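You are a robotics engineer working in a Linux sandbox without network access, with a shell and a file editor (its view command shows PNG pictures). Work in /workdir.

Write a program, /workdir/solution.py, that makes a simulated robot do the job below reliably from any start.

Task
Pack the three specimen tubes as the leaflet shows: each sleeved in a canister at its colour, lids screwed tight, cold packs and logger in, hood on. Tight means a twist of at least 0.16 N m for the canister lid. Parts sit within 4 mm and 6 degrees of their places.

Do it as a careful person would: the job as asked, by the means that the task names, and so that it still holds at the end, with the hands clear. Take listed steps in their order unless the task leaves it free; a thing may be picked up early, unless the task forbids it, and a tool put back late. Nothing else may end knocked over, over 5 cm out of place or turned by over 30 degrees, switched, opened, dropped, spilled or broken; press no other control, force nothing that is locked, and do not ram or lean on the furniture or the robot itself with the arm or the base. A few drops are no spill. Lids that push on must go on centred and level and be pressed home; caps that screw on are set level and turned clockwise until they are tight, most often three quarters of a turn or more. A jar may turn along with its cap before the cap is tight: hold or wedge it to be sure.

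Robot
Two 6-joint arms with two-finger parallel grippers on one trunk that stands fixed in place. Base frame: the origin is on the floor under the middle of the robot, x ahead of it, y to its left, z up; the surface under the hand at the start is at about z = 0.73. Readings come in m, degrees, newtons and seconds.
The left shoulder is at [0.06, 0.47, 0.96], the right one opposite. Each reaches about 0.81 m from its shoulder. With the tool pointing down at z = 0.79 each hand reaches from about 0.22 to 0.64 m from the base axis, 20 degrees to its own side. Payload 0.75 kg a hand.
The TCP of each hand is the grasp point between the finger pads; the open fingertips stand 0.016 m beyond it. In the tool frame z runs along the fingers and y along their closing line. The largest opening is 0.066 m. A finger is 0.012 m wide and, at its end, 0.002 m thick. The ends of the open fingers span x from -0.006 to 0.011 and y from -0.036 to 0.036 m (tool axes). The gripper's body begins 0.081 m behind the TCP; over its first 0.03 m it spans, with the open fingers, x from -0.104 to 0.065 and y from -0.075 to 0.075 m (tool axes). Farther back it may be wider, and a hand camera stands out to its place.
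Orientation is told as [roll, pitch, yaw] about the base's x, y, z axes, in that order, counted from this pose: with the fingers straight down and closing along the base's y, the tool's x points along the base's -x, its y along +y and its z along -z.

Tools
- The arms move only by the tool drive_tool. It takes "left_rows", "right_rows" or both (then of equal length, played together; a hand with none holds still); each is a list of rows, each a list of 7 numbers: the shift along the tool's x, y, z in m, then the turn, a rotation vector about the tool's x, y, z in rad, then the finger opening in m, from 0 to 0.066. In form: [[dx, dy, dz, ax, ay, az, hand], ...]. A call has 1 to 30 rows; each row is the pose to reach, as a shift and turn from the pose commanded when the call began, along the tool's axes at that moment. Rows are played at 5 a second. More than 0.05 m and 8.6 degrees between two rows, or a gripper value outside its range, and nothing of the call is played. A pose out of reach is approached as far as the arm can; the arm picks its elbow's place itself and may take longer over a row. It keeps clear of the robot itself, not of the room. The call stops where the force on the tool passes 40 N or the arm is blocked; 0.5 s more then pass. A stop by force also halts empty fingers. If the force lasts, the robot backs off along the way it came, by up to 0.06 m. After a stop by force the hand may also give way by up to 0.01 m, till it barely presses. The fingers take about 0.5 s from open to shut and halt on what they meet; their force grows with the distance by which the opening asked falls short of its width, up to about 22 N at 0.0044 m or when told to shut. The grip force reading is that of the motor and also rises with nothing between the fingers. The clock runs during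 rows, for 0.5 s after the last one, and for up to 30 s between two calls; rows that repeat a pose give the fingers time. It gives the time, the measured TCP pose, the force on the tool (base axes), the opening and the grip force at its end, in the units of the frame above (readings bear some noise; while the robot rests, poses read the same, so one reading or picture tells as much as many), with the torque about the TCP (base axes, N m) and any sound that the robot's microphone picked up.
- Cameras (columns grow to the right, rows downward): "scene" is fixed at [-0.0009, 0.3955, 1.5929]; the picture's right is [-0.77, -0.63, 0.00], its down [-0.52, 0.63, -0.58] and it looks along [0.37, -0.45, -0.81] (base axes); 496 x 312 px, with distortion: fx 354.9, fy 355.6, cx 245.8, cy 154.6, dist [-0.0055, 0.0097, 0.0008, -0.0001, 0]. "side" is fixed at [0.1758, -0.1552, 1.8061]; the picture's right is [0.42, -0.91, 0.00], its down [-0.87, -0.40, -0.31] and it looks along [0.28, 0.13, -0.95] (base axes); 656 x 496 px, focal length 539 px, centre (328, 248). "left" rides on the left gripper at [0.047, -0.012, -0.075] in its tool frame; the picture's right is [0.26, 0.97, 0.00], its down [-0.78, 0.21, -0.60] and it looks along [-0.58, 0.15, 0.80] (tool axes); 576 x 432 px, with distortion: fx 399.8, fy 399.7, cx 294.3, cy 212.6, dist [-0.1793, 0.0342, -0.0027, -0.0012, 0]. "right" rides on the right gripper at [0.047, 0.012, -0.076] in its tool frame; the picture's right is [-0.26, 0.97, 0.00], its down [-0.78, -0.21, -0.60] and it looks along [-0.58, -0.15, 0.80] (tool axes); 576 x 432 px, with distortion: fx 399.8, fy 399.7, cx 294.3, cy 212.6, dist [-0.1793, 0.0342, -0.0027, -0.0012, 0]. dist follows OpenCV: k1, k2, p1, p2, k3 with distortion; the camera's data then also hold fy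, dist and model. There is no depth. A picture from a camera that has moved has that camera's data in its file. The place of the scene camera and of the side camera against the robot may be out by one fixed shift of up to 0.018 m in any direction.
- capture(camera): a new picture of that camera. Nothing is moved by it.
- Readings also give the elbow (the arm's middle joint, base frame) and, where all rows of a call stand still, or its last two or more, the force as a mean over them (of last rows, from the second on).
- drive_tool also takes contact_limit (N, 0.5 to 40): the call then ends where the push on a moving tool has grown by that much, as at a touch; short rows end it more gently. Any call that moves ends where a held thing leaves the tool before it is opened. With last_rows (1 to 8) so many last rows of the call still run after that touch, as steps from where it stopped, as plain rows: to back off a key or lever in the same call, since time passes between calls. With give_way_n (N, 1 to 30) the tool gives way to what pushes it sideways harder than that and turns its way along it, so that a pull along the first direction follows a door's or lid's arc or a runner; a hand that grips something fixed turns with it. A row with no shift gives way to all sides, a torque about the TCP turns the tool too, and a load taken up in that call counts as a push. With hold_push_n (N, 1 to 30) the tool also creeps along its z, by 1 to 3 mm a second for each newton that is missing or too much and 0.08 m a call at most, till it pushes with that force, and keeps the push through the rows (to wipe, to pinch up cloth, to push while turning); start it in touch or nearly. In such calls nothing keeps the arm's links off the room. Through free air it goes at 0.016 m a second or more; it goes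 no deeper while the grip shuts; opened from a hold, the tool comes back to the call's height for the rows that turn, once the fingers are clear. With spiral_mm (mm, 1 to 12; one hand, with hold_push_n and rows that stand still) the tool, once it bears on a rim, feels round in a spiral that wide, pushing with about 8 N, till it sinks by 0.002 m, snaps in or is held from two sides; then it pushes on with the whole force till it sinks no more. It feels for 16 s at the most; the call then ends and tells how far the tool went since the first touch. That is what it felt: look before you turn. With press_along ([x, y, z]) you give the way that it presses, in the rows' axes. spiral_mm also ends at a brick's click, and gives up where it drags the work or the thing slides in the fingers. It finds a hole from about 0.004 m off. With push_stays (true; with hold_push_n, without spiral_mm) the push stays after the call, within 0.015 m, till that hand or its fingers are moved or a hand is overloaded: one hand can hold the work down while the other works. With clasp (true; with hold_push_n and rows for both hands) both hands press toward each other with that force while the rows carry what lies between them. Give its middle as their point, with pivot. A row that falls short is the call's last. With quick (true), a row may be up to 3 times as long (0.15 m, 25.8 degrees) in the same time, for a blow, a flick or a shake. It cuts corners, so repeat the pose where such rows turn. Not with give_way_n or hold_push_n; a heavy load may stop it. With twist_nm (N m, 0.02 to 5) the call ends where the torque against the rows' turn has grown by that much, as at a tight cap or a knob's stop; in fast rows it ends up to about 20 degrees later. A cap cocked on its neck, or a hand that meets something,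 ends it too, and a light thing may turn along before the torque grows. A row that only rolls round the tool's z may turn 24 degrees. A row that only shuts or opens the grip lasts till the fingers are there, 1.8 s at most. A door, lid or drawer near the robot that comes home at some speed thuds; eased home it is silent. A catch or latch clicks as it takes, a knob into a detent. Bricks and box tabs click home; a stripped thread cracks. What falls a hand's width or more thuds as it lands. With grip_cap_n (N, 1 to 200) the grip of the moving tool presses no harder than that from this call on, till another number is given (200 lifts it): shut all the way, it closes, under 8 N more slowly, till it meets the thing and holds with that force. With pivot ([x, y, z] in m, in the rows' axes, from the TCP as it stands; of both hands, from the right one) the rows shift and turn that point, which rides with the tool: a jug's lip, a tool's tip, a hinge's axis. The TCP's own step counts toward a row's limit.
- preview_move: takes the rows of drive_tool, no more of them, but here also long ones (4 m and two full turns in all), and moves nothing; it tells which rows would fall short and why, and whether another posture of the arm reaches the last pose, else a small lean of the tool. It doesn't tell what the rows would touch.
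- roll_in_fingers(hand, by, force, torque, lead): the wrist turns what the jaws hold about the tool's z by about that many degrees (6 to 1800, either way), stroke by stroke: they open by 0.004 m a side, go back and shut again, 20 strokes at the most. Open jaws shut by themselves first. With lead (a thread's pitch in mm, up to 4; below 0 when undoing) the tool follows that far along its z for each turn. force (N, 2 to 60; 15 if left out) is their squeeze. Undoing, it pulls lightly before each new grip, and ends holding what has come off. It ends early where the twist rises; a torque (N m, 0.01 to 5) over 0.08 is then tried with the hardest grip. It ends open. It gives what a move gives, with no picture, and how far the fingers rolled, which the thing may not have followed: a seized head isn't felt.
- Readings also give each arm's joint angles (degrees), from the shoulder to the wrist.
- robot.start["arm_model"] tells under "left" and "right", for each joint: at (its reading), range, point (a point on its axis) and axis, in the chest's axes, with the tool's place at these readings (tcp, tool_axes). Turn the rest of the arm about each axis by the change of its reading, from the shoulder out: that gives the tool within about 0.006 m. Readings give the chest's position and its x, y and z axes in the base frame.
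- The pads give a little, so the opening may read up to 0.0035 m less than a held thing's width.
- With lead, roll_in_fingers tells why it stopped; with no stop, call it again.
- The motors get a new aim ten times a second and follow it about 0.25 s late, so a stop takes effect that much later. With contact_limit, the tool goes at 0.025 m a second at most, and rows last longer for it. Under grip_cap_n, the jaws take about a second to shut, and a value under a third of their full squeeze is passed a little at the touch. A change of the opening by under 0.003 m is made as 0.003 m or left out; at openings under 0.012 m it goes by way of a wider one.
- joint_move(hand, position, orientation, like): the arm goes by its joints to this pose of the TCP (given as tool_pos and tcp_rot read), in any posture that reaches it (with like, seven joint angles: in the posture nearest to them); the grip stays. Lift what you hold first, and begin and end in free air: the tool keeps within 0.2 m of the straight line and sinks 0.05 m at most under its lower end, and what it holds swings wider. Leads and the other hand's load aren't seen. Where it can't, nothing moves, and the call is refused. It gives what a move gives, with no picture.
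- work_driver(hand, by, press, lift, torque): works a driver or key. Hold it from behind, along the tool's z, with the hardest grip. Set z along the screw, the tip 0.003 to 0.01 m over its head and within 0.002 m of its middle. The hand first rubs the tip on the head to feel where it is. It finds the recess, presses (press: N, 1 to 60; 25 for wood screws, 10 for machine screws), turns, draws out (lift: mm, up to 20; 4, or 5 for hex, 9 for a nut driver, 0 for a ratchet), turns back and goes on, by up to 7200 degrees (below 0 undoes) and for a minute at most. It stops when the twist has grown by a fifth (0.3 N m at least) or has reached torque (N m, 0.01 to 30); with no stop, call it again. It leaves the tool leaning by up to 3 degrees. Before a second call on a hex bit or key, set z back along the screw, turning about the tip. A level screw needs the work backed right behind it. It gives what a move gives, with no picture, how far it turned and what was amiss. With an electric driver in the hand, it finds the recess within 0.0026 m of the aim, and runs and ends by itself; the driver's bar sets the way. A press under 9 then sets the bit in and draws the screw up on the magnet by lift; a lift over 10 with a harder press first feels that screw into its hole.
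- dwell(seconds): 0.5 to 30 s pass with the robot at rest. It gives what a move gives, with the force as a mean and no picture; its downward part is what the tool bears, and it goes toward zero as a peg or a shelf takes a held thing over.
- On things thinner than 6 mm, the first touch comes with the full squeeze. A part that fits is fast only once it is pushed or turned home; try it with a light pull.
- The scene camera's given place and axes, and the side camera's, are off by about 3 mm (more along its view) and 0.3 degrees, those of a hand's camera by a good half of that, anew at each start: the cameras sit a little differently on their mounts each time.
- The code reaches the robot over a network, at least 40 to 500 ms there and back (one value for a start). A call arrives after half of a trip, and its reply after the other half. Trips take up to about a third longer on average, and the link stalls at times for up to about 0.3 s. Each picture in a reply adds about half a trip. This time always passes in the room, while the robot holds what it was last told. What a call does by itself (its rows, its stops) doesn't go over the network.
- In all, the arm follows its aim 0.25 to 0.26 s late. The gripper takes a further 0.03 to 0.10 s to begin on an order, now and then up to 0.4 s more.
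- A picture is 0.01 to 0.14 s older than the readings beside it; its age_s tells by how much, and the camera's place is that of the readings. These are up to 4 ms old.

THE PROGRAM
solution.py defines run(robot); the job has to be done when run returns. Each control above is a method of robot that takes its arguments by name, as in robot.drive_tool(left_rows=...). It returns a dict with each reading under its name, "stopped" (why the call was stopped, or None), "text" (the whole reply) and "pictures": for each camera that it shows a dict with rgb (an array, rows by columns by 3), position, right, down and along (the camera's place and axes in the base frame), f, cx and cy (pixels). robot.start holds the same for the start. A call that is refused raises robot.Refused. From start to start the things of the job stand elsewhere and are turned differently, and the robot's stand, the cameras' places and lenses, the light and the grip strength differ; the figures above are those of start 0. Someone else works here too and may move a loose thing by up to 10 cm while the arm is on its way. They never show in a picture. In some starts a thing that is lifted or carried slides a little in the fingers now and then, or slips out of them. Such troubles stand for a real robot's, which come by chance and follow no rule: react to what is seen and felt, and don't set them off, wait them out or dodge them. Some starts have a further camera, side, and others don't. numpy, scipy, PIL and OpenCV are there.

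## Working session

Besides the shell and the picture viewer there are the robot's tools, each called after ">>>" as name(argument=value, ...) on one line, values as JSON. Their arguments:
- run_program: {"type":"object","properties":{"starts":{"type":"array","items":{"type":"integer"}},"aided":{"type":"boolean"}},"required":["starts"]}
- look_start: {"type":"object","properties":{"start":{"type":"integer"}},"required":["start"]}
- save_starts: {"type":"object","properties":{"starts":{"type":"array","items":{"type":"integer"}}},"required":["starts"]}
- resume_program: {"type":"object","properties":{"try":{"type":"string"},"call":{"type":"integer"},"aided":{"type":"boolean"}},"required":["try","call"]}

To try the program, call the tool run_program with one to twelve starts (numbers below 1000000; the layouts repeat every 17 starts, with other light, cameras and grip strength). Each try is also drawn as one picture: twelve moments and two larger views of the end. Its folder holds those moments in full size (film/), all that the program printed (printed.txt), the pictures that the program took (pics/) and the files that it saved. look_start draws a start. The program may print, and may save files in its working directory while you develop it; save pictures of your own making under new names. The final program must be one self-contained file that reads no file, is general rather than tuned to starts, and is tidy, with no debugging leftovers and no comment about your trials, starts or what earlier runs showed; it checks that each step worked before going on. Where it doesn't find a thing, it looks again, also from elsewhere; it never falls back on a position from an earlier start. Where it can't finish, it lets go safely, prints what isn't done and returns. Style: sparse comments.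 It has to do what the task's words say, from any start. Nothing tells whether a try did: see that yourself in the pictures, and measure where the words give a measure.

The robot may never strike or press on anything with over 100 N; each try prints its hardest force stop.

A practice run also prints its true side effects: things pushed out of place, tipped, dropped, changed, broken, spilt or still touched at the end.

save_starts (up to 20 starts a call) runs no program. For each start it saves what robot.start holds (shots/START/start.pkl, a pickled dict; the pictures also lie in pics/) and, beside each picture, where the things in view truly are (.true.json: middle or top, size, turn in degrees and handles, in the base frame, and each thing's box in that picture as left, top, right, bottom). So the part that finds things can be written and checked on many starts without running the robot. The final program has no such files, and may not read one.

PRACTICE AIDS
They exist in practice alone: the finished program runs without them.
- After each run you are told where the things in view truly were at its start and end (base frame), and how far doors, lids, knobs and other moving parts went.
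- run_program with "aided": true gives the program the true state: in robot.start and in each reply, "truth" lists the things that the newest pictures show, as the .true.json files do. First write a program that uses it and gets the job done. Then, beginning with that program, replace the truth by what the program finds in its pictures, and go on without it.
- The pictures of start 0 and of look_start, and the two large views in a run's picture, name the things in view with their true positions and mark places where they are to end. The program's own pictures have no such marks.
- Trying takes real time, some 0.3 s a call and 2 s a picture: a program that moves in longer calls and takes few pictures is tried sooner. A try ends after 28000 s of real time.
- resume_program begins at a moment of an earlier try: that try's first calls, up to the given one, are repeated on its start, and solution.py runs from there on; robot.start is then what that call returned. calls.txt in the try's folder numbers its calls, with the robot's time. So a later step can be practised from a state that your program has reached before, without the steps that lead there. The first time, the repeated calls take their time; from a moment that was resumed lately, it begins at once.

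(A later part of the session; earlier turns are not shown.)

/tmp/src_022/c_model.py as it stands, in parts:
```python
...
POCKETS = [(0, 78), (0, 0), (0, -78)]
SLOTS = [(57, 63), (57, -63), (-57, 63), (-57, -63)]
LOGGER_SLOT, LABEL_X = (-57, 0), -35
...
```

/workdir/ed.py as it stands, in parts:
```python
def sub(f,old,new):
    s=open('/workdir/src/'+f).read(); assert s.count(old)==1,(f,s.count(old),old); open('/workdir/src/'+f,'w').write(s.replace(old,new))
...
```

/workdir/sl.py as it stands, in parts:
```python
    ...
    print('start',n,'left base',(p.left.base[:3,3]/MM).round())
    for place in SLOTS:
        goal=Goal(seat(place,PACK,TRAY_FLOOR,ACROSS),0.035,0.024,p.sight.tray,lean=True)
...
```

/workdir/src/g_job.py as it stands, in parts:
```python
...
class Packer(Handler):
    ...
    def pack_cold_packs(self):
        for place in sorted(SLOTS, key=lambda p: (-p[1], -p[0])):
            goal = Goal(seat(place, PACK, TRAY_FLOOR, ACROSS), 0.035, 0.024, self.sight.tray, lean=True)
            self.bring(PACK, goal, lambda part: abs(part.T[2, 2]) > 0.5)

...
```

```bash
cd /workdir && export OMP_NUM_THREADS=1 && PYTHONPATH=. python - <<'EOF'
from ed import *
sub('c_model.py',"SLOTS = [(57, 63), (57, -63), (-57, 63), (-57, -63)]","SLOTS = [(-57, 63), (57, 63), (57, -63), (-57, -63)]")
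sub('g_job.py',"for place in sorted(SLOTS, key=lambda p: (-p[1], -p[0])):","for place in SLOTS:")
EOF
python build.py && wc -l solution.py && rm -rf /tmp/src_023 && cp -r src /tmp/src_023 && cat src/e_see.py
```

```text
2833 lines
2833 solution.py


# ---------------------------------------------------------------- seeing

TABLE_HEIGHT = 0.73
ZONE = np.array([[-0.275, -0.56], [0.15, 0.52]])
ON_TABLE = np.array([[TABLE_FRONT * MM, ZONE[0, 1] - 0.03], [ZONE[1, 0], TABLE_LEFT * MM + 0.004]])
LEVELS = vec(0, MAT_TOP, RACK_FLOOR, TRAY_FLOOR, TRAY_TOP) * MM
LOOSE = covariance((3, 3, 3), (6, 6, 6))
HOLLOW = 0.125
FLIPS = pose(R=np.array([EYE, rx(math.pi), ry(math.pi), rz(math.pi)]))
SLID = covariance((2.5, 2.5, 0.2), (0.3, 0.3, 5))
SHIFTED = covariance((3, 3, 1), (1, 1, 4))
RACKED = covariance((2, 2, 0.5), (1, 1, 2))


def overhead(pic, xs, ys, z):
    """Pixels and tones of a level plane."""
    uv = pic.project(grid(xs, ys, [z])).reshape(len(xs), len(ys), 2)
    return uv, tone(pic.sample(uv)).astype(np.float32)


def find_bench(pic):
    """The world's pose in the base frame, from the green mat and the tray's holes, and how well they match."""
    cell = 0.004
    xs, ys = np.arange(-0.1, 1.05, cell), np.arange(-0.9, 0.9, cell)
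    uv, shade = overhead(pic, xs, ys, TABLE_HEIGHT + MAT_TOP * MM)
    green = np.clip((shade[..., 2] / 2 - 0.75 * shade[..., 1] - 0.05) / 0.06, 0, 1) * pic.within(uv)
    light = np.maximum(overhead(pic, xs, ys, TABLE_HEIGHT + TRAY_TOP * MM)[1][..., 0], 4.4)
    cells = grid(np.arange(-75, 76), np.arange(-125, 126), [0]) * cell
    best = (-1, None)
    for yaw in np.arange(-20, 20.1, 1) * DEG:
        local = cells @ rz(yaw)
        beyond = MAT.shape.solids[0].distance(local + MAT_TOP * MM * EZ)
        tray = (np.abs(local[:, :2]) < (0.074, 0.111)).all(1)
        mat = np.where(tray, -1.0, np.where(beyond < 1e-6, 1.0, -2.0 * (beyond < 0.05)))
        face = np.min([hole.distance(local[tray] + 0.05 * EZ) for hole in tray_shape(COLOURS).holes], 0) > 0.001
        holes = np.zeros(len(cells))
        holes[tray] = face - face.mean()
        mat, holes = (t.reshape(151, 251).astype(np.float32) for t in (mat, holes))
        score = (cv2.matchTemplate(green.astype(np.float32), mat, cv2.TM_CCORR) / np.sum(mat > 0)
                 + cv2.matchTemplate(light, holes, cv2.TM_CCORR) / np.sum(holes ** 2) / 2)
        i, j = np.unravel_index(score.argmax(), score.shape)
        if score[i, j] > best[0]:
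            best = (score[i, j], pose((xs[i + 75], ys[j + 125], TABLE_HEIGHT), rz(yaw)))
    return best[1], best[0]


def likeness(seen, expected):
    chroma = 0.16 + 0.3 * norm(expected[..., 1:])
    d = seen - expected
    light = d[..., 0] / np.where(d[..., 0] < 0, 0.8, 0.6)
    return np.exp(-0.5 * (light ** 2 + (norm(d[..., 1:]) / chroma) ** 2))


def resting(kind, up):
    T = levelled(pose(), up if up[2] > -1 else unit(up + 1e-9 * EY))
    return shifted(T, kind.height(T) * EZ)


def ground(xy):
    """Height of what a part would lie on."""
    x, y = xy[..., 0] / MM, xy[..., 1] / MM
    mat = (x > MAT_X[0]) & (x < MAT_X[1]) & (y > MAT_Y[0]) & (y < MAT_Y[1])
    return np.where((np.abs(x) < 76) & (np.abs(y) < 113), TRAY_TOP, mat * MAT_TOP) * MM


class Sight:
    """What is known of the bench, and the ways to learn more from pictures."""

    def __init__(self):
        self.tray = Body(tray_shape(COLOURS), slop=0.25 * MM)
        self.fixtures = [self.tray, MAT, TABLE] + RACKS
        self.parts = []
        self.stencils = {}

    def bodies(self, pic, *extra):
        return list(dict.fromkeys(self.fixtures + self.parts + pic.screens + list(extra)))

    def look(self, arm):
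        """A picture from the hand's camera, placed by the fixtures that it shows."""
        pic = Picture(arm.robot.capture(camera=arm.name)['pictures'][arm.name])
        arm.sharpen(pic.read @ inv(arm.read_mount), 0.01)
        self.place_camera(pic, arm)
        return pic

    def place_camera(self, pic, arm):
        pic.q = arm.q
        expected, H = arm.camera(arm.q)
        doubt = H @ arm.doubt @ H.T + VIEW_NOISE
        prior = np.linalg.inv(doubt)
        others = arm.other.bodies(grow=4.0)
        own = gripper_shape(round(arm.width, 3), 2.5)

        def put(T):
            pic.T, pic.screens = T, others + [Body(own, T @ inv(arm.mount))]

        put(expected)
        spread = pic.f[0] * (np.trace(doubt[3:, 3:]) + np.trace(doubt[:3, :3]) / 0.09) ** 0.5
        wide = spread > 10
        fits = []
        for T in self.sweep(pic, min(2 * spread, 72)) if wide else [expected]:
            put(T)
            stages = [covariance(5, 0.7), covariance(2.5, 0.3), covariance(1, 0.1)] if wide else [doubt]
            for stage in stages:
                outline = Outline(pic, self.bodies(pic), self.fixtures, 7.0)
                if len(outline) < 25:
                    break
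                d, A, support = align([(outline, -outline.rates(pic, pic.T[:3, 3]), pic)], prior,
                                      gap(pic.T, expected), stage)
                put(nudged(pic.T, d))
            else:
                fits.append((support.mean(), support.sum(), pic.T, A))
        pic.support, count, T, A = max(fits, key=lambda fit: fit[0], default=(0, 0, expected, None))
        pic.sure = pic.support > 0.4 and count > (60 if wide else 15)
        put(T if pic.sure else expected)
        if pic.sure:
            arm.learn(arm.q, T, A, prior @ gap(T, expected))

    def sweep(self, pic, reach):
        """The likeliest camera poses, by sliding and rolling the fixtures' outline over the picture."""
        outline = Outline(pic, self.bodies(pic), self.fixtures, 10.0)
        if len(outline) < 25:
            return []
        shade = tone(cv2.GaussianBlur(pic.rgb.astype(np.float32), (0, 0), 2)).astype(np.float32)
        slopes = [cv2.Sobel(shade, -1, 1, 0), cv2.Sobel(shade, -1, 0, 1)]
        shifts = grid(*[np.arange(-reach, reach + 1, 3)] * 2)
        found = []
        for roll in np.arange(-4, 4.1) * min(reach / 30, 2) * DEG:
            T = pic.T @ pose(R=rz(roll))
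            uv = pic.project(outline.pts, T)[:, None] + shifts
            rise = sum(np.einsum('nkc,nc->nk', pic.sample(uv, slope), unit(outline.step) * outline.normal[:, k:k + 1])
                       for k, slope in enumerate(slopes))
            score = (np.tanh(1.5 * rise) * pic.within(uv)).sum(0)
            du, dv = shifts[score.argmax()] / pic.f
            found.append((score.max(), T @ pose(R=ry(-du) @ rx(dv))))
        return [T for _, T in sorted(found, key=lambda f: -f[0])[:3]]

    def fit(self, part, pics, doubt, rounds=2):
        """Moves a part to where its edges show; returns how well they do on all sides of it."""
        start, prior = part.T, np.linalg.inv(doubt)
        for k in range(rounds):
            outlines = [(Outline(pic, self.bodies(pic, part), [part], 4.0, part in self.parts), pic) for pic in pics]
            terms = [(o, o.rates(pic, part.at), pic) for o, pic in outlines if len(o) > 5]
            part.seen = sum(len(term[0]) for term in terms)
            if part.seen < 12:
                return 0.0
            d, _, support = align(terms, prior, gap(part.T, start), doubt * 0.3 ** k)
            part.T = nudged(part.T, d)
        support = support * np.concatenate([np.ones(len(o)) if pic.mask is None else
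                                            pic.sample(o.uv[None], pic.mask)[0] / 100 for o, _, pic in terms])
        outward = unit(np.vstack([J[:, :3] * np.sign(np.sum(J[:, :3] * (o.pts - part.at), 1))[:, None]
                                  for o, J, _ in terms])) @ part.T[:3, :3]
        sides = np.maximum(np.c_[outward, -outward], 0) ** 4
        shares = (support @ sides + support.mean()) / (sides.sum(0) + 1)
        return float(np.exp(np.log(shares + 1e-3).mean()))

    def colour_match(self, part, pics):
        """How well the pixels that a part should cover have its colours."""
        found = []
        for pic in pics:
            uv = pic.project(apply(part.T, part.shape.corners))
            uv = uv if uv.min() > -900 else np.array([(0, 0), (pic.w, pic.h)])
            lo, hi = np.maximum(uv.min(0), 2), np.minimum(uv.max(0), (pic.w - 3, pic.h - 3))
            if (hi - lo).min() > 4:
                uv = grid(*(np.linspace(a, b, 22) for a, b in zip(lo, hi)))
                bodies = self.bodies(pic, part)
                _, colour, who = trace(bodies, pic.T[:3, 3], pic.rays(uv))
                on = who == bodies.index(part)
                found.append(likeness(tone(pic.sample(uv[None])[0]), tone(colour))[on])
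        return np.concatenate(found).mean() if sum(map(len, found)) else 0.0

    def rest(self, part, pics):
        """Sets a part level on the surface under it where the pictures agree with that."""
        up = max(np.vstack([EYE, -EYE]), key=lambda axis: part.T[2, :3] @ axis)
        if part.kind.round and abs(up[2]) < 1:
            up = unit(part.T[2, :3] * (1, 1, 0))
        T = levelled(part.T, up)
        foot = T[2, 3] - part.kind.height(T)
        under = ground(apply(T, part.kind.skin * 0.8))
        sunk = [z for z in LEVELS[2:4] if any(norm(T[:2, 3] - vec(*p) * MM) < 0.004
                                              for p in (POCKETS + SLOTS + [LOGGER_SLOT] if z > 0.02 else
                                                        TUBE_HOLES + RACK_SLOTS + [STAND]))]
        floor = sunk[0] if sunk and foot < sunk[0] + 0.01 else under.max()
        tilt = between(part.T[2, :3], up)
        if abs(foot - floor) < 4 * MM and tilt < (5 if sunk or np.ptp(under) == 0 else 2.5) * DEG:
            part.T = shifted(T, (floor - foot) * EZ)
            return self.fit(part, pics, SLID)
        propped = np.ptp(under) > 0 or clearance(apply(part.T, part.kind.skin), 0.0, RACKS + [self.tray]
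                                                 + [p for p in self.parts if p is not part]) < 4 * MM
        return self.fit(part, pics, LOOSE * 0.3) * (0.9 if propped else 0.6)

    def judge(self, kind, T, pics, doubt=LOOSE):
        """A part fitted from a rough pose, and its merit."""
        part = Part(kind, T)
        if self.fit(part, pics, doubt) < 0.25:
            return 0.0, part
        edges = self.rest(part, pics)
        return edges * self.colour_match(part, pics) ** 0.5 * min(1.0, part.seen / 40), part

    def merit(self, part, pics, doubt):
        return self.fit(part, pics, doubt, 3) * self.colour_match(part, pics) ** 0.15 * min(1.0, part.seen / 40)

    def strict_merit(self, part, pics):
        """The merit with more weight on colour; a box that comes out nearly level is also tried quite level."""
        def rated(T):
            part.T = T
            return self.merit(part, pics, LOOSE) * self.colour_match(part, pics) ** 0.35, part.T, part.seen

        found = [rated(part.T)]
        up = max(np.vstack([EYE, -EYE]), key=lambda axis: part.T[2, :3] @ axis)
        if not part.kind.round and found[0][0] > 0.25 and 4 * DEG < between(part.T[2, :3], up) < 20 * DEG:
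            found.append(rated(levelled(part.T, up)))
        merit, part.T, part.seen = max(found, key=lambda f: f[0])
        return merit

    def best_fit(self, part, pics, starts, doubt, favour=0.04):
        """Fits a known part from each of some poses, until one does well; the first pose is favoured."""
        found = []
        for k, T in enumerate(starts):
            part.T = T
            merit = self.merit(part, pics, doubt)
            found.append((merit + favour * (k == 0), merit, part.T, part.seen))
            if found[-1][0] > 0.76:
                break
        _, merit, part.T, part.seen = max(found, key=lambda f: f[0])
        return merit

    def follow(self, body, pics, doubt):
        """Updates the pose of something that can only have shifted a little."""
        T = body.T
        if self.fit(body, pics, doubt) < 0.4:
            body.T = T

    def has_slid(self, part, pic):
        """Whether a part fits a picture clearly better some way along one of its sides."""
        T = part.T
        starts = [shifted(T, length * MM * unit(axis * (1, 1, 0)))
                  for axis in T[:3, :3].T if abs(axis[2]) < 0.7 for length in (-13, 13, -26, 26)]
        self.best_fit(part, [pic], [T] + starts, SHIFTED, 0.08)
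        there, part.T = part.at, T
        return norm(there - part.at) > 0.011

    def gone(self, pic):
        """The loose parts whose places a picture shows without them."""
        found = []
        for part in self.parts:
            if not part.holder and not part.placed:
                T = part.T
                merit = self.merit(part, [pic], SLID)
                if part.seen > 45 and merit < (0.38 if part.kind is HOOD else 0.2):
                    found.append(part)
                    note('gone', part.kind.name, show(T), round(merit, 2), part.seen)  #dev
                part.T = T
        return found

    def in_sight(self, part, pic, pts, normal):
        """Which points on a face of a part a picture shows, if it shows that face."""
        rays = pts.reshape(-1, 3) - pic.T[:3, 3]
        clear = trace(self.bodies(pic, part), pic.T[:3, 3], unit(rays))[0] > norm(rays) - 0.004
        return clear.reshape(pts.shape[:-1]) & pic.within(pic.project(pts)) & (-unit(rays[0]) @ normal > 0.3)

    def hollowness(self, part, T, pic):
        """Evidence that the opening is where a pose has it: the shade then bends on the way out from the middle."""
        hole = part.shape.holes[0]
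        rim, end = (hole.half[0] + part.shape.hi[0]) / 2, np.sign(hole.middle[2])
        spokes = rz(np.arange(96) * math.pi / 48)[:, None, :, 0] * np.linspace(rim - 0.012, rim + 0.001, 27)[:, None]
        pts = apply(T, spokes + end * part.kind.half * EZ)
        seen = self.in_sight(part, pic, pts[2::4, 1::3], end * T[:3, 2]).all(1)
        if seen.sum() <= 12:
            return 0.0
        light = tone(pic.sample(pic.project(pts)))[..., 0].reshape(24, 4, 9, 3).mean((1, 3))[seen]
        bend = np.median(np.ptp(light - np.linspace(light[:, 0], light[:, -1], 9).T, axis=1))
        return np.clip(math.log(bend / HOLLOW + 1e-6), -1.5, 1.5)

    def glow(self, part, T, pic):
        """Evidence that the logger's display is where a pose has it: it is lighter than the rest of that face."""
        pts = apply(T, grid(np.arange(-6, 7, 2), [-8], np.r_[20:27, -14:0:2]) * MM).reshape(7, 2, 7, 3).swapaxes(0, 1)
        pts = pts.reshape(2, -1, 3)
        seen = self.in_sight(part, pic, pts, -T[:3, 1])
        if seen.sum(1).min() < 16:
            return 0.0
        display, case = (np.median(light[on]) for light, on in zip(tone(pic.sample(pic.project(pts)))[..., 0], seen))
        return np.clip((display - case - 0.35) / 0.2, -1.5, 1.5)

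    def lettering(self, part, T, pic):
        """Evidence that a cold pack's top is where a pose has it: the white letters below it make a band less blue."""
        side = np.sign(T[:3, 1] @ (pic.T[:3, 3] - T[:3, 3]))
        pts = apply(T, grid(np.arange(-25, 26, 2), [9 * side], np.arange(8, 29, 2)) * MM).reshape(26, 11, 3)
        seen = self.in_sight(part, pic, pts, side * T[:3, 1]).all(1)
        if seen.sum() < 10:
            return 0.0
        red = np.log(pic.sample(pic.project(pts))[seen, :, 0] + 20).mean(0)
< truncated lines 297-335 >
...zeros((400, 400, 3)), f=1200, cx=200, cy=200, position=EZ,
                                 right=EX, down=-EY, along=-EZ))
            part = Part(kind, resting(kind, up))
            outline = Outline(above, [part, Body(MAT.shape, pose(-MAT_TOP * MM * EZ), 0.0)], [part], 3.0)
            outline.keep(norm(outline.pts[:, :2]) < 0.06)
            outline.keep(np.linspace(0, len(outline) - 1, 24).astype(int))
            across = outline.normal[:, None] * (1, -1) * vec(-2.5, 2.5)[:, None] * MM
            self.stencils[key] = (outline.pts[:, None, :2] + across, outline.sides, outline.inner,
                                  np.median(outline.pts[:, 2]))
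        return self.stencils[key]

    def unexplained(self, pic):
        """A mask of the picture that is low on known edges and parts, and nil where something is in the way."""
        bodies = self.bodies(pic)
        uv = grid(np.arange(3, pic.h, 6), np.arange(3, pic.w, 6))[:, ::-1]
        who = trace(bodies, pic.T[:3, 3], pic.rays(uv))[2]
        worth = np.array([0 if b.slop is None else 50 if b in self.parts else 100 for b in bodies] + [100], np.uint8)
        mask = cv2.resize(worth[who].reshape(pic.h // 6, -1), (pic.w, pic.h), interpolation=cv2.INTER_NEAREST)
        for u, v in Outline(pic, bodies, self.fixtures, 4.0).uv:
            cv2.circle(mask, (round(u), round(v)), 3, 50, -1)
        return mask

    def seeds(self, kind, up, pic, box, floor):
        """Scores and rough poses at which a picture may show a part that rests this way up."""
        pts, tones, inner, height = self.stencil(kind, up)
        cell, rim = 0.002, 33
        xs, ys = (np.arange(a - rim * cell, b + rim * cell, cell) for a, b in box.T)
        uv, shade = overhead(pic, xs, ys, floor + height)
        worth, shade = (pic.sample(uv, pic.mask) * pic.within(uv)).ravel() / 100, shade.reshape(-1, 3)
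        distinct, which = np.unique(tones.reshape(-1, 3).round(1) * inner.reshape(-1, 1), axis=0, return_inverse=True)
        like = np.array([likeness(shade, t) ** 0.5 if t.any() else np.ones(len(shade)) for t in distinct], np.float32)
        which = which.reshape(-1, 2)
        cells = grid(np.arange(rim, len(xs) - rim), np.arange(rim, len(ys) - rim)) @ (len(ys), 1)
        cells = cells[pic.within(uv).ravel()[cells]]

        def scores(at, steps, picked):
            total = 0.0
            for (i, j), (a, b) in zip(steps[picked], which[picked]):
                edge = np.minimum(norm(shade[at + i] - shade[at + j]) / 0.35, 1)
                total = total + like[a, at + i] * like[b, at + j] * edge * np.minimum(worth[at + i], worth[at + j])
            return total / len(steps[picked])

        found = []
        for yaw in np.arange(0, 1 if kind.round and up[2] else 90 if kind is CANISTER and up[2] else 180, 7.5) * DEG:
            steps = np.round(pts @ rz(yaw)[:2, :2].T / cell).astype(int) @ (len(ys), 1)
            colour = sum(like[a, cells + i] * like[b, cells + j] * worth[cells + i]
                         for (i, j), (a, b) in zip(steps[::4], which[::4]))
            best = cells[colour > 1.5]
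            best = best[np.argsort(-scores(best, steps, slice(1, None, 4)))[:400]]
            score = scores(best, steps, slice(None))
            for k in np.argsort(-score)[:40]:
                xy = vec(xs[best[k] // len(ys)], ys[best[k] % len(ys)])
                if score[k] > 0.25 and abs(ground(xy) - floor) < 0.01:
                    found.append((score[k], xy, yaw, up))
        return found

    def relief(self, xs, ys, without=()):
        """Heights of what is known to stand on a grid."""
        sky = vec(xs.mean(), ys.mean(), 30)
        rays = unit(grid(xs, ys, [0]) - sky)
        bodies = [b for b in self.fixtures + [p for p in self.parts if not p.holder] if b not in without]
        return np.maximum(sky[2] + rays[:, 2] * trace(bodies, sky, rays)[0], 0).reshape(len(xs), -1)

    def evened(self, pic):
        """A copy of a picture without shadows and colour cast, with coarse maps of the known tones and depths."""
        uv = grid(np.arange(1.5, pic.h, 4), np.arange(1.5, pic.w, 4))[:, ::-1]
        far, colour, who = trace(self.bodies(pic), pic.T[:3, 3], pic.rays(uv))
        seen = tone(cv2.resize(pic.rgb, (pic.w // 4, pic.h // 4), interpolation=cv2.INTER_AREA))
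        on = (who >= 0).reshape(*seen.shape[:2], 1)
        even, cast = copy.copy(pic), 0.0
        even.known, even.far = np.where(on, tone(colour).reshape(seen.shape), seen), far.reshape(seen.shape[:2])
        for reach in (20, 8, 8):
            trust = on * likeness(seen - cast, even.known)[..., None] ** 2
            sums = cv2.GaussianBlur(np.dstack([trust * (seen - even.known), trust]), (0, 0), reach)
            cast = (sums[..., :3] + 0.05 * cast) / (sums[..., 3:] + 0.05)
        gain = cv2.resize(np.exp(-cast @ np.linalg.inv(TONE_AXES).T), (pic.w, pic.h))
        even.rgb = np.clip((pic.rgb + 20.0) * gain - 20, 0, 255).astype(np.uint8)
        return even

    def surprise(self, kind, pic):
        """Coarse maps of how much better than what is known each solid of a kind explains an evened picture."""
        seen = tone(cv2.resize(pic.rgb, pic.far.shape[::-1], interpolation=cv2.INTER_AREA))
        like = np.array([np.maximum(likeness(seen, tone(s.top)), likeness(seen, tone(s.wall)))
                         for s in kind.shape.solids])
        return np.log((like + 0.05) / (likeness(seen, pic.known) + 0.05))

    def rummage(self, kind, pics, box):
        """Rough poses at which the pictures may show a part that has tumbled and leans on something."""
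        rng, cell, size = np.random.default_rng(0), 0.003, kind.shape.hi
        xs, ys = (np.arange(a - 0.09, b + 0.09, cell) for a, b in box.T)
        reliefs = cv2.erode(self.relief(xs, ys, RACKS), np.ones((5, 5))), cv2.dilate(self.relief(xs, ys), None)
        surprises = [self.surprise(kind, pic) for pic in pics]
        core = grid((-0.8, 0, 0.8), (-0.8, 0, 0.8), np.linspace(-0.9, 0.9, 5))
        core[:, :2] *= np.where(core[:, :2].all(1) & kind.round, 0.7, 1)[:, None]
        core *= size
        solid = np.argmin([s.distance(core) for s in kind.shape.solids], 0)

        def rate(T):
            """Sets poses down, and tells how much of the pictures each explains."""
            T[:, :2, 3] = np.clip(T[:, :2, 3], *box)
            pts = apply(T, 1.15 * core)
            i, j = np.moveaxis(np.round((pts[..., :2] - (xs[0], ys[0])) / cell).astype(int), -1, 0)
            low, high = ((relief[i, j] - pts[..., 2]).max(1) for relief in reliefs)
            T[:, 2, 3] += np.clip(0, low - 0.002, high + 0.004)
            pts, total = apply(T, core), 0.0
            for pic, maps in zip(pics, surprises):
                uv, eye = pic.project(pts), pic.T[:3, 3]
                u, v = np.moveaxis(np.clip(uv, 0, (pic.w - 1, pic.h - 1)).astype(int) // 4, -1, 0)
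                shown = pic.within(uv) & (norm(pts - eye) < pic.far[v, u] + 0.012)
                area = np.abs(unit(T[:, :3, 3] - eye)[:, None] @ T[:, :3, :3])[:, 0] @ unit(1 / size)
                total = total + area ** 0.5 * (maps[solid, v, u] * shown).mean(1)
            return total

        def scatter(T, count, shift, turn):
            T = T[rng.integers(len(T), size=count)]
            turns = Rotation.from_rotvec(rng.normal(0, turn * DEG, (count, 3))).as_matrix()
            return pose(T[:, :3, 3] + rng.normal(0, shift * MM, (count, 3)), turns @ T[:, :3, :3])

        places = grid(*(np.arange(a, b + 0.001, 0.005) for a, b in box.T), (0.01, 0.035))
        batches = 6 + len(places) // 800
        rough = scatter(pose(places), 4000 * batches, 4, 150)
        scores, found = np.concatenate([rate(batch) for batch in np.split(rough, batches)]), []
        outlines = np.abs(rough[:, :3, :3] * size) @ np.ones(3)
        for _ in range(10):
            k = scores.argmax()
            near = (norm(rough[:, :3, 3] - rough[k, :3, 3]) < 0.015) & (norm(outlines - outlines[k]) < 0.012)
            T, score = rough[near], scores[near]
            for keep, shift, turn in ((8, 4, 15), (25, 3, 10), (15, 2, 6), (8, 1, 3)):
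                T = scatter(T[np.argsort(-score)[:keep]], 600, shift, turn)
                score = rate(T)
            found.append((score.max(), T[score.argmax()]))
            scores[near] = -np.inf
        note('rummage', kind.name, [(round(score, 2), show(T)) for score, T in found])  #dev
        return [T for score, T in found if score > max(0.1, 0.5 * max(f[0] for f in found))]

    def hunt_tumbled(self, kind, pics, box):
        """Adds a part that shows in the pictures in any pose at all."""
        def judged(T, doubt):
            part = Part(kind, T)
            self.fit(part, pics, doubt)
            merit = self.strict_merit(part, pics)
            corners = apply(part.T, kind.shape.corners)
            sunk = np.max(np.minimum(ground(corners), MAT_TOP * MM) - corners[:, 2])
            note('  tumbled', round(merit, 2), part.seen, show(part.T), round(sunk / MM))  #dev
            return merit * (not self.overlaps(part)) * np.interp(sunk / MM, (1.5, 6), (1, 0.75)), part

        pics = [self.evened(pic) for pic in pics]
        for pic in pics:
            pic.mask = self.unexplained(pic)
        found = sorted((judged(T, 3 * LOOSE) for T in self.rummage(kind, pics, np.clip(box, *ON_TABLE))),
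                       key=lambda j: -j[0])
        found += [judged(T, LOOSE) for _, part in found[:2] for T in part.T @ FLIPS[1:2 if kind.round else 4]]
        for part in self.adopt(found, 1, least=0.42):
            part.vague = True
            return [part]
        return []

    def overlaps(self, part, nest=()):
        core = apply(part.T, np.vstack([part.kind.skin * 0.6, np.zeros(3)]))
        solid = np.min([hole.distance(core) for hole in self.tray.shape.holes], 0) > 0
        buried = part.kind is not HOOD and np.any(solid & (clearance(core[:, None], 0.0, [self.tray]) < 0))
        return buried or clearance(core, 0.0, [p for p in self.parts if p is not part and p not in nest]) < 0

    def adopt(self, judged, count, nest=(), least=0.38):
        found = []
        for merit, part in sorted(judged, key=lambda j: -j[0]):
            if merit > least and len(found) < count and not self.overlaps(part, nest):
                self.parts.append(part)
                found.append(part)
                part.merit = merit
                part.vague = merit < 0.45 or (part.kind in (SLEEVE, LID, LOGGER) and part.T[2, 2] < 0.9)
        return found

    def hunt(self, kind, count, pics, ups, box=ZONE):
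        """Adds up to count parts of a kind that show in the pictures, resting one of these ways up."""
        box, on_tray = np.clip(box, *ON_TABLE), np.clip(box, (-0.08, -0.12), (0.08, 0.12))
        seeds = []
        for pic in pics:
            pic.mask = self.unexplained(pic)
            for up, (area, floor) in itertools.product(ups, ((box, 4 * MM), (on_tray, TRAY_TOP * MM))):
                seeds += self.seeds(kind, up, pic, area, floor)
        tried, judged = [], []
        for score, xy, yaw, up in sorted(seeds, key=lambda seed: -seed[0]):
            if len(tried) >= 3 * count + 2 * len(ups):
                break
            T = pose(np.r_[xy, ground(xy)], rz(yaw)) @ resting(kind, up)
            if any(u is up and norm(xy - at) < 0.02 for at, u in tried) or self.overlaps(Part(kind, T)):
                continue
            tried.append((xy, up))
            merit, part = self.judge_tilted(kind, T, pics)
            if merit > 0.15 and kind is not HOOD and (not up[2] or len(kind.turns) == 1):
                turns = [self.judge(kind, nudged(part.T, angle * DEG * np.eye(6)[5]), pics)
                         for angle in ((90, 180, 270) if kind is LID else (180,))]
                note('  flip', round(merit, 2), [round(m, 2) for m, _ in turns])  #dev
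                merit, part = max((merit, part), *turns, key=lambda j: j[0])
            judged.append((merit, part))
            note('seed', kind.name, up, round(score, 2), round(merit, 2), show(part.T))  #dev
        for pic in pics:
            pic.mask = None
        return self.adopt(judged, count)

    def hunt_at_home(self, kind, count, pics):
        places = [pose((x * MM, y * MM, RACK_FLOOR * MM + kind.half), ACROSS) for x, y in HOMES.get(kind, [])]
        judged = [(*self.judge(kind, T, pics, doubt), T) for T in places for doubt in (LOOSE, RACKED)]
        note('homes', kind.name, [(round(float(m), 2), round(norm(p.at - T[:3, 3]) / MM)) for m, p, T in judged])  #dev
        return self.adopt([(merit, part) for merit, part, T in judged
                           if norm(part.at - T[:3, 3]) < 4 * MM and self.cap_colour(part, pics)], count)

    def hunt_below(self, lost, pics):
        """Adds a lost part again if it has dropped straight down, or into the place that it was meant for."""
        kind, found = lost.kind, []
        floor = lost.kind.height(lost.T) + MAT_TOP * MM
        starts = [pose(np.r_[lost.at[:2], z], lost.T[:3, :3]) for z in np.arange(floor, lost.at[2] + 0.006, 0.008)[:12]]
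        nest = [p for p in self.parts if p.placed and p.kind is not kind]
        for T in starts + ([lost.goal.seated(lost)] if lost.goal else []):
            part = Part(kind, T)
            merit = self.strict_merit(part, pics)
            holders = self.fixtures + [p for p in self.parts if not p.holder]
            if clearance(apply(part.T, kind.skin), 0.0, holders) < 3 * MM:
                found.append((merit, part))
        note('below', kind.name, [round(m, 2) for m, _ in found])  #dev
        return self.adopt(found, 1, nest, 0.55 if kind is HOOD else 0.38)

    def reconsider(self, part, pics):
        """Adds a part again as it best fits new pictures, whichever way up that is; None if they do not show it."""
        kind, box = part.kind, part.at[:2] + [[-0.03], [0.03]]
        nest = [p for p in self.parts if p.placed and p.kind is not kind]
        least = 0.28 if self.merit(part, pics, LOOSE) > 0.5 else 0.38
        merit, known = self.strict_merit(part, pics), list(self.parts)
        rivals = [(merit + 0.05, part)] + [(p.merit, p) for p in self.hunt(kind, 1, pics, kind.ups, box)]
        self.parts = list(known)
        if max(merit for merit, _ in rivals) < 0.5:
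            even = [self.evened(pic) for pic in pics]
            rivals = [(self.strict_merit(p, even) + 0.03, p) for _, p in rivals]
            rivals += [(p.merit, p) for p in self.hunt_tumbled(kind, pics, box)]
            self.parts = known
        note('  reconsider', [(show(p.T), round(m, 2)) for m, p in rivals])  #dev
        return next(iter(self.adopt(rivals, 1, nest, least)), None)

    def cap_colour(self, part, pics):
        """Whether a tube's cap has the colour of its kind; true of other parts."""
        return part.kind not in TUBES.values() or part.kind is max(
            TUBES.values(), key=lambda kind: self.colour_match(Part(kind, part.T), pics))
```

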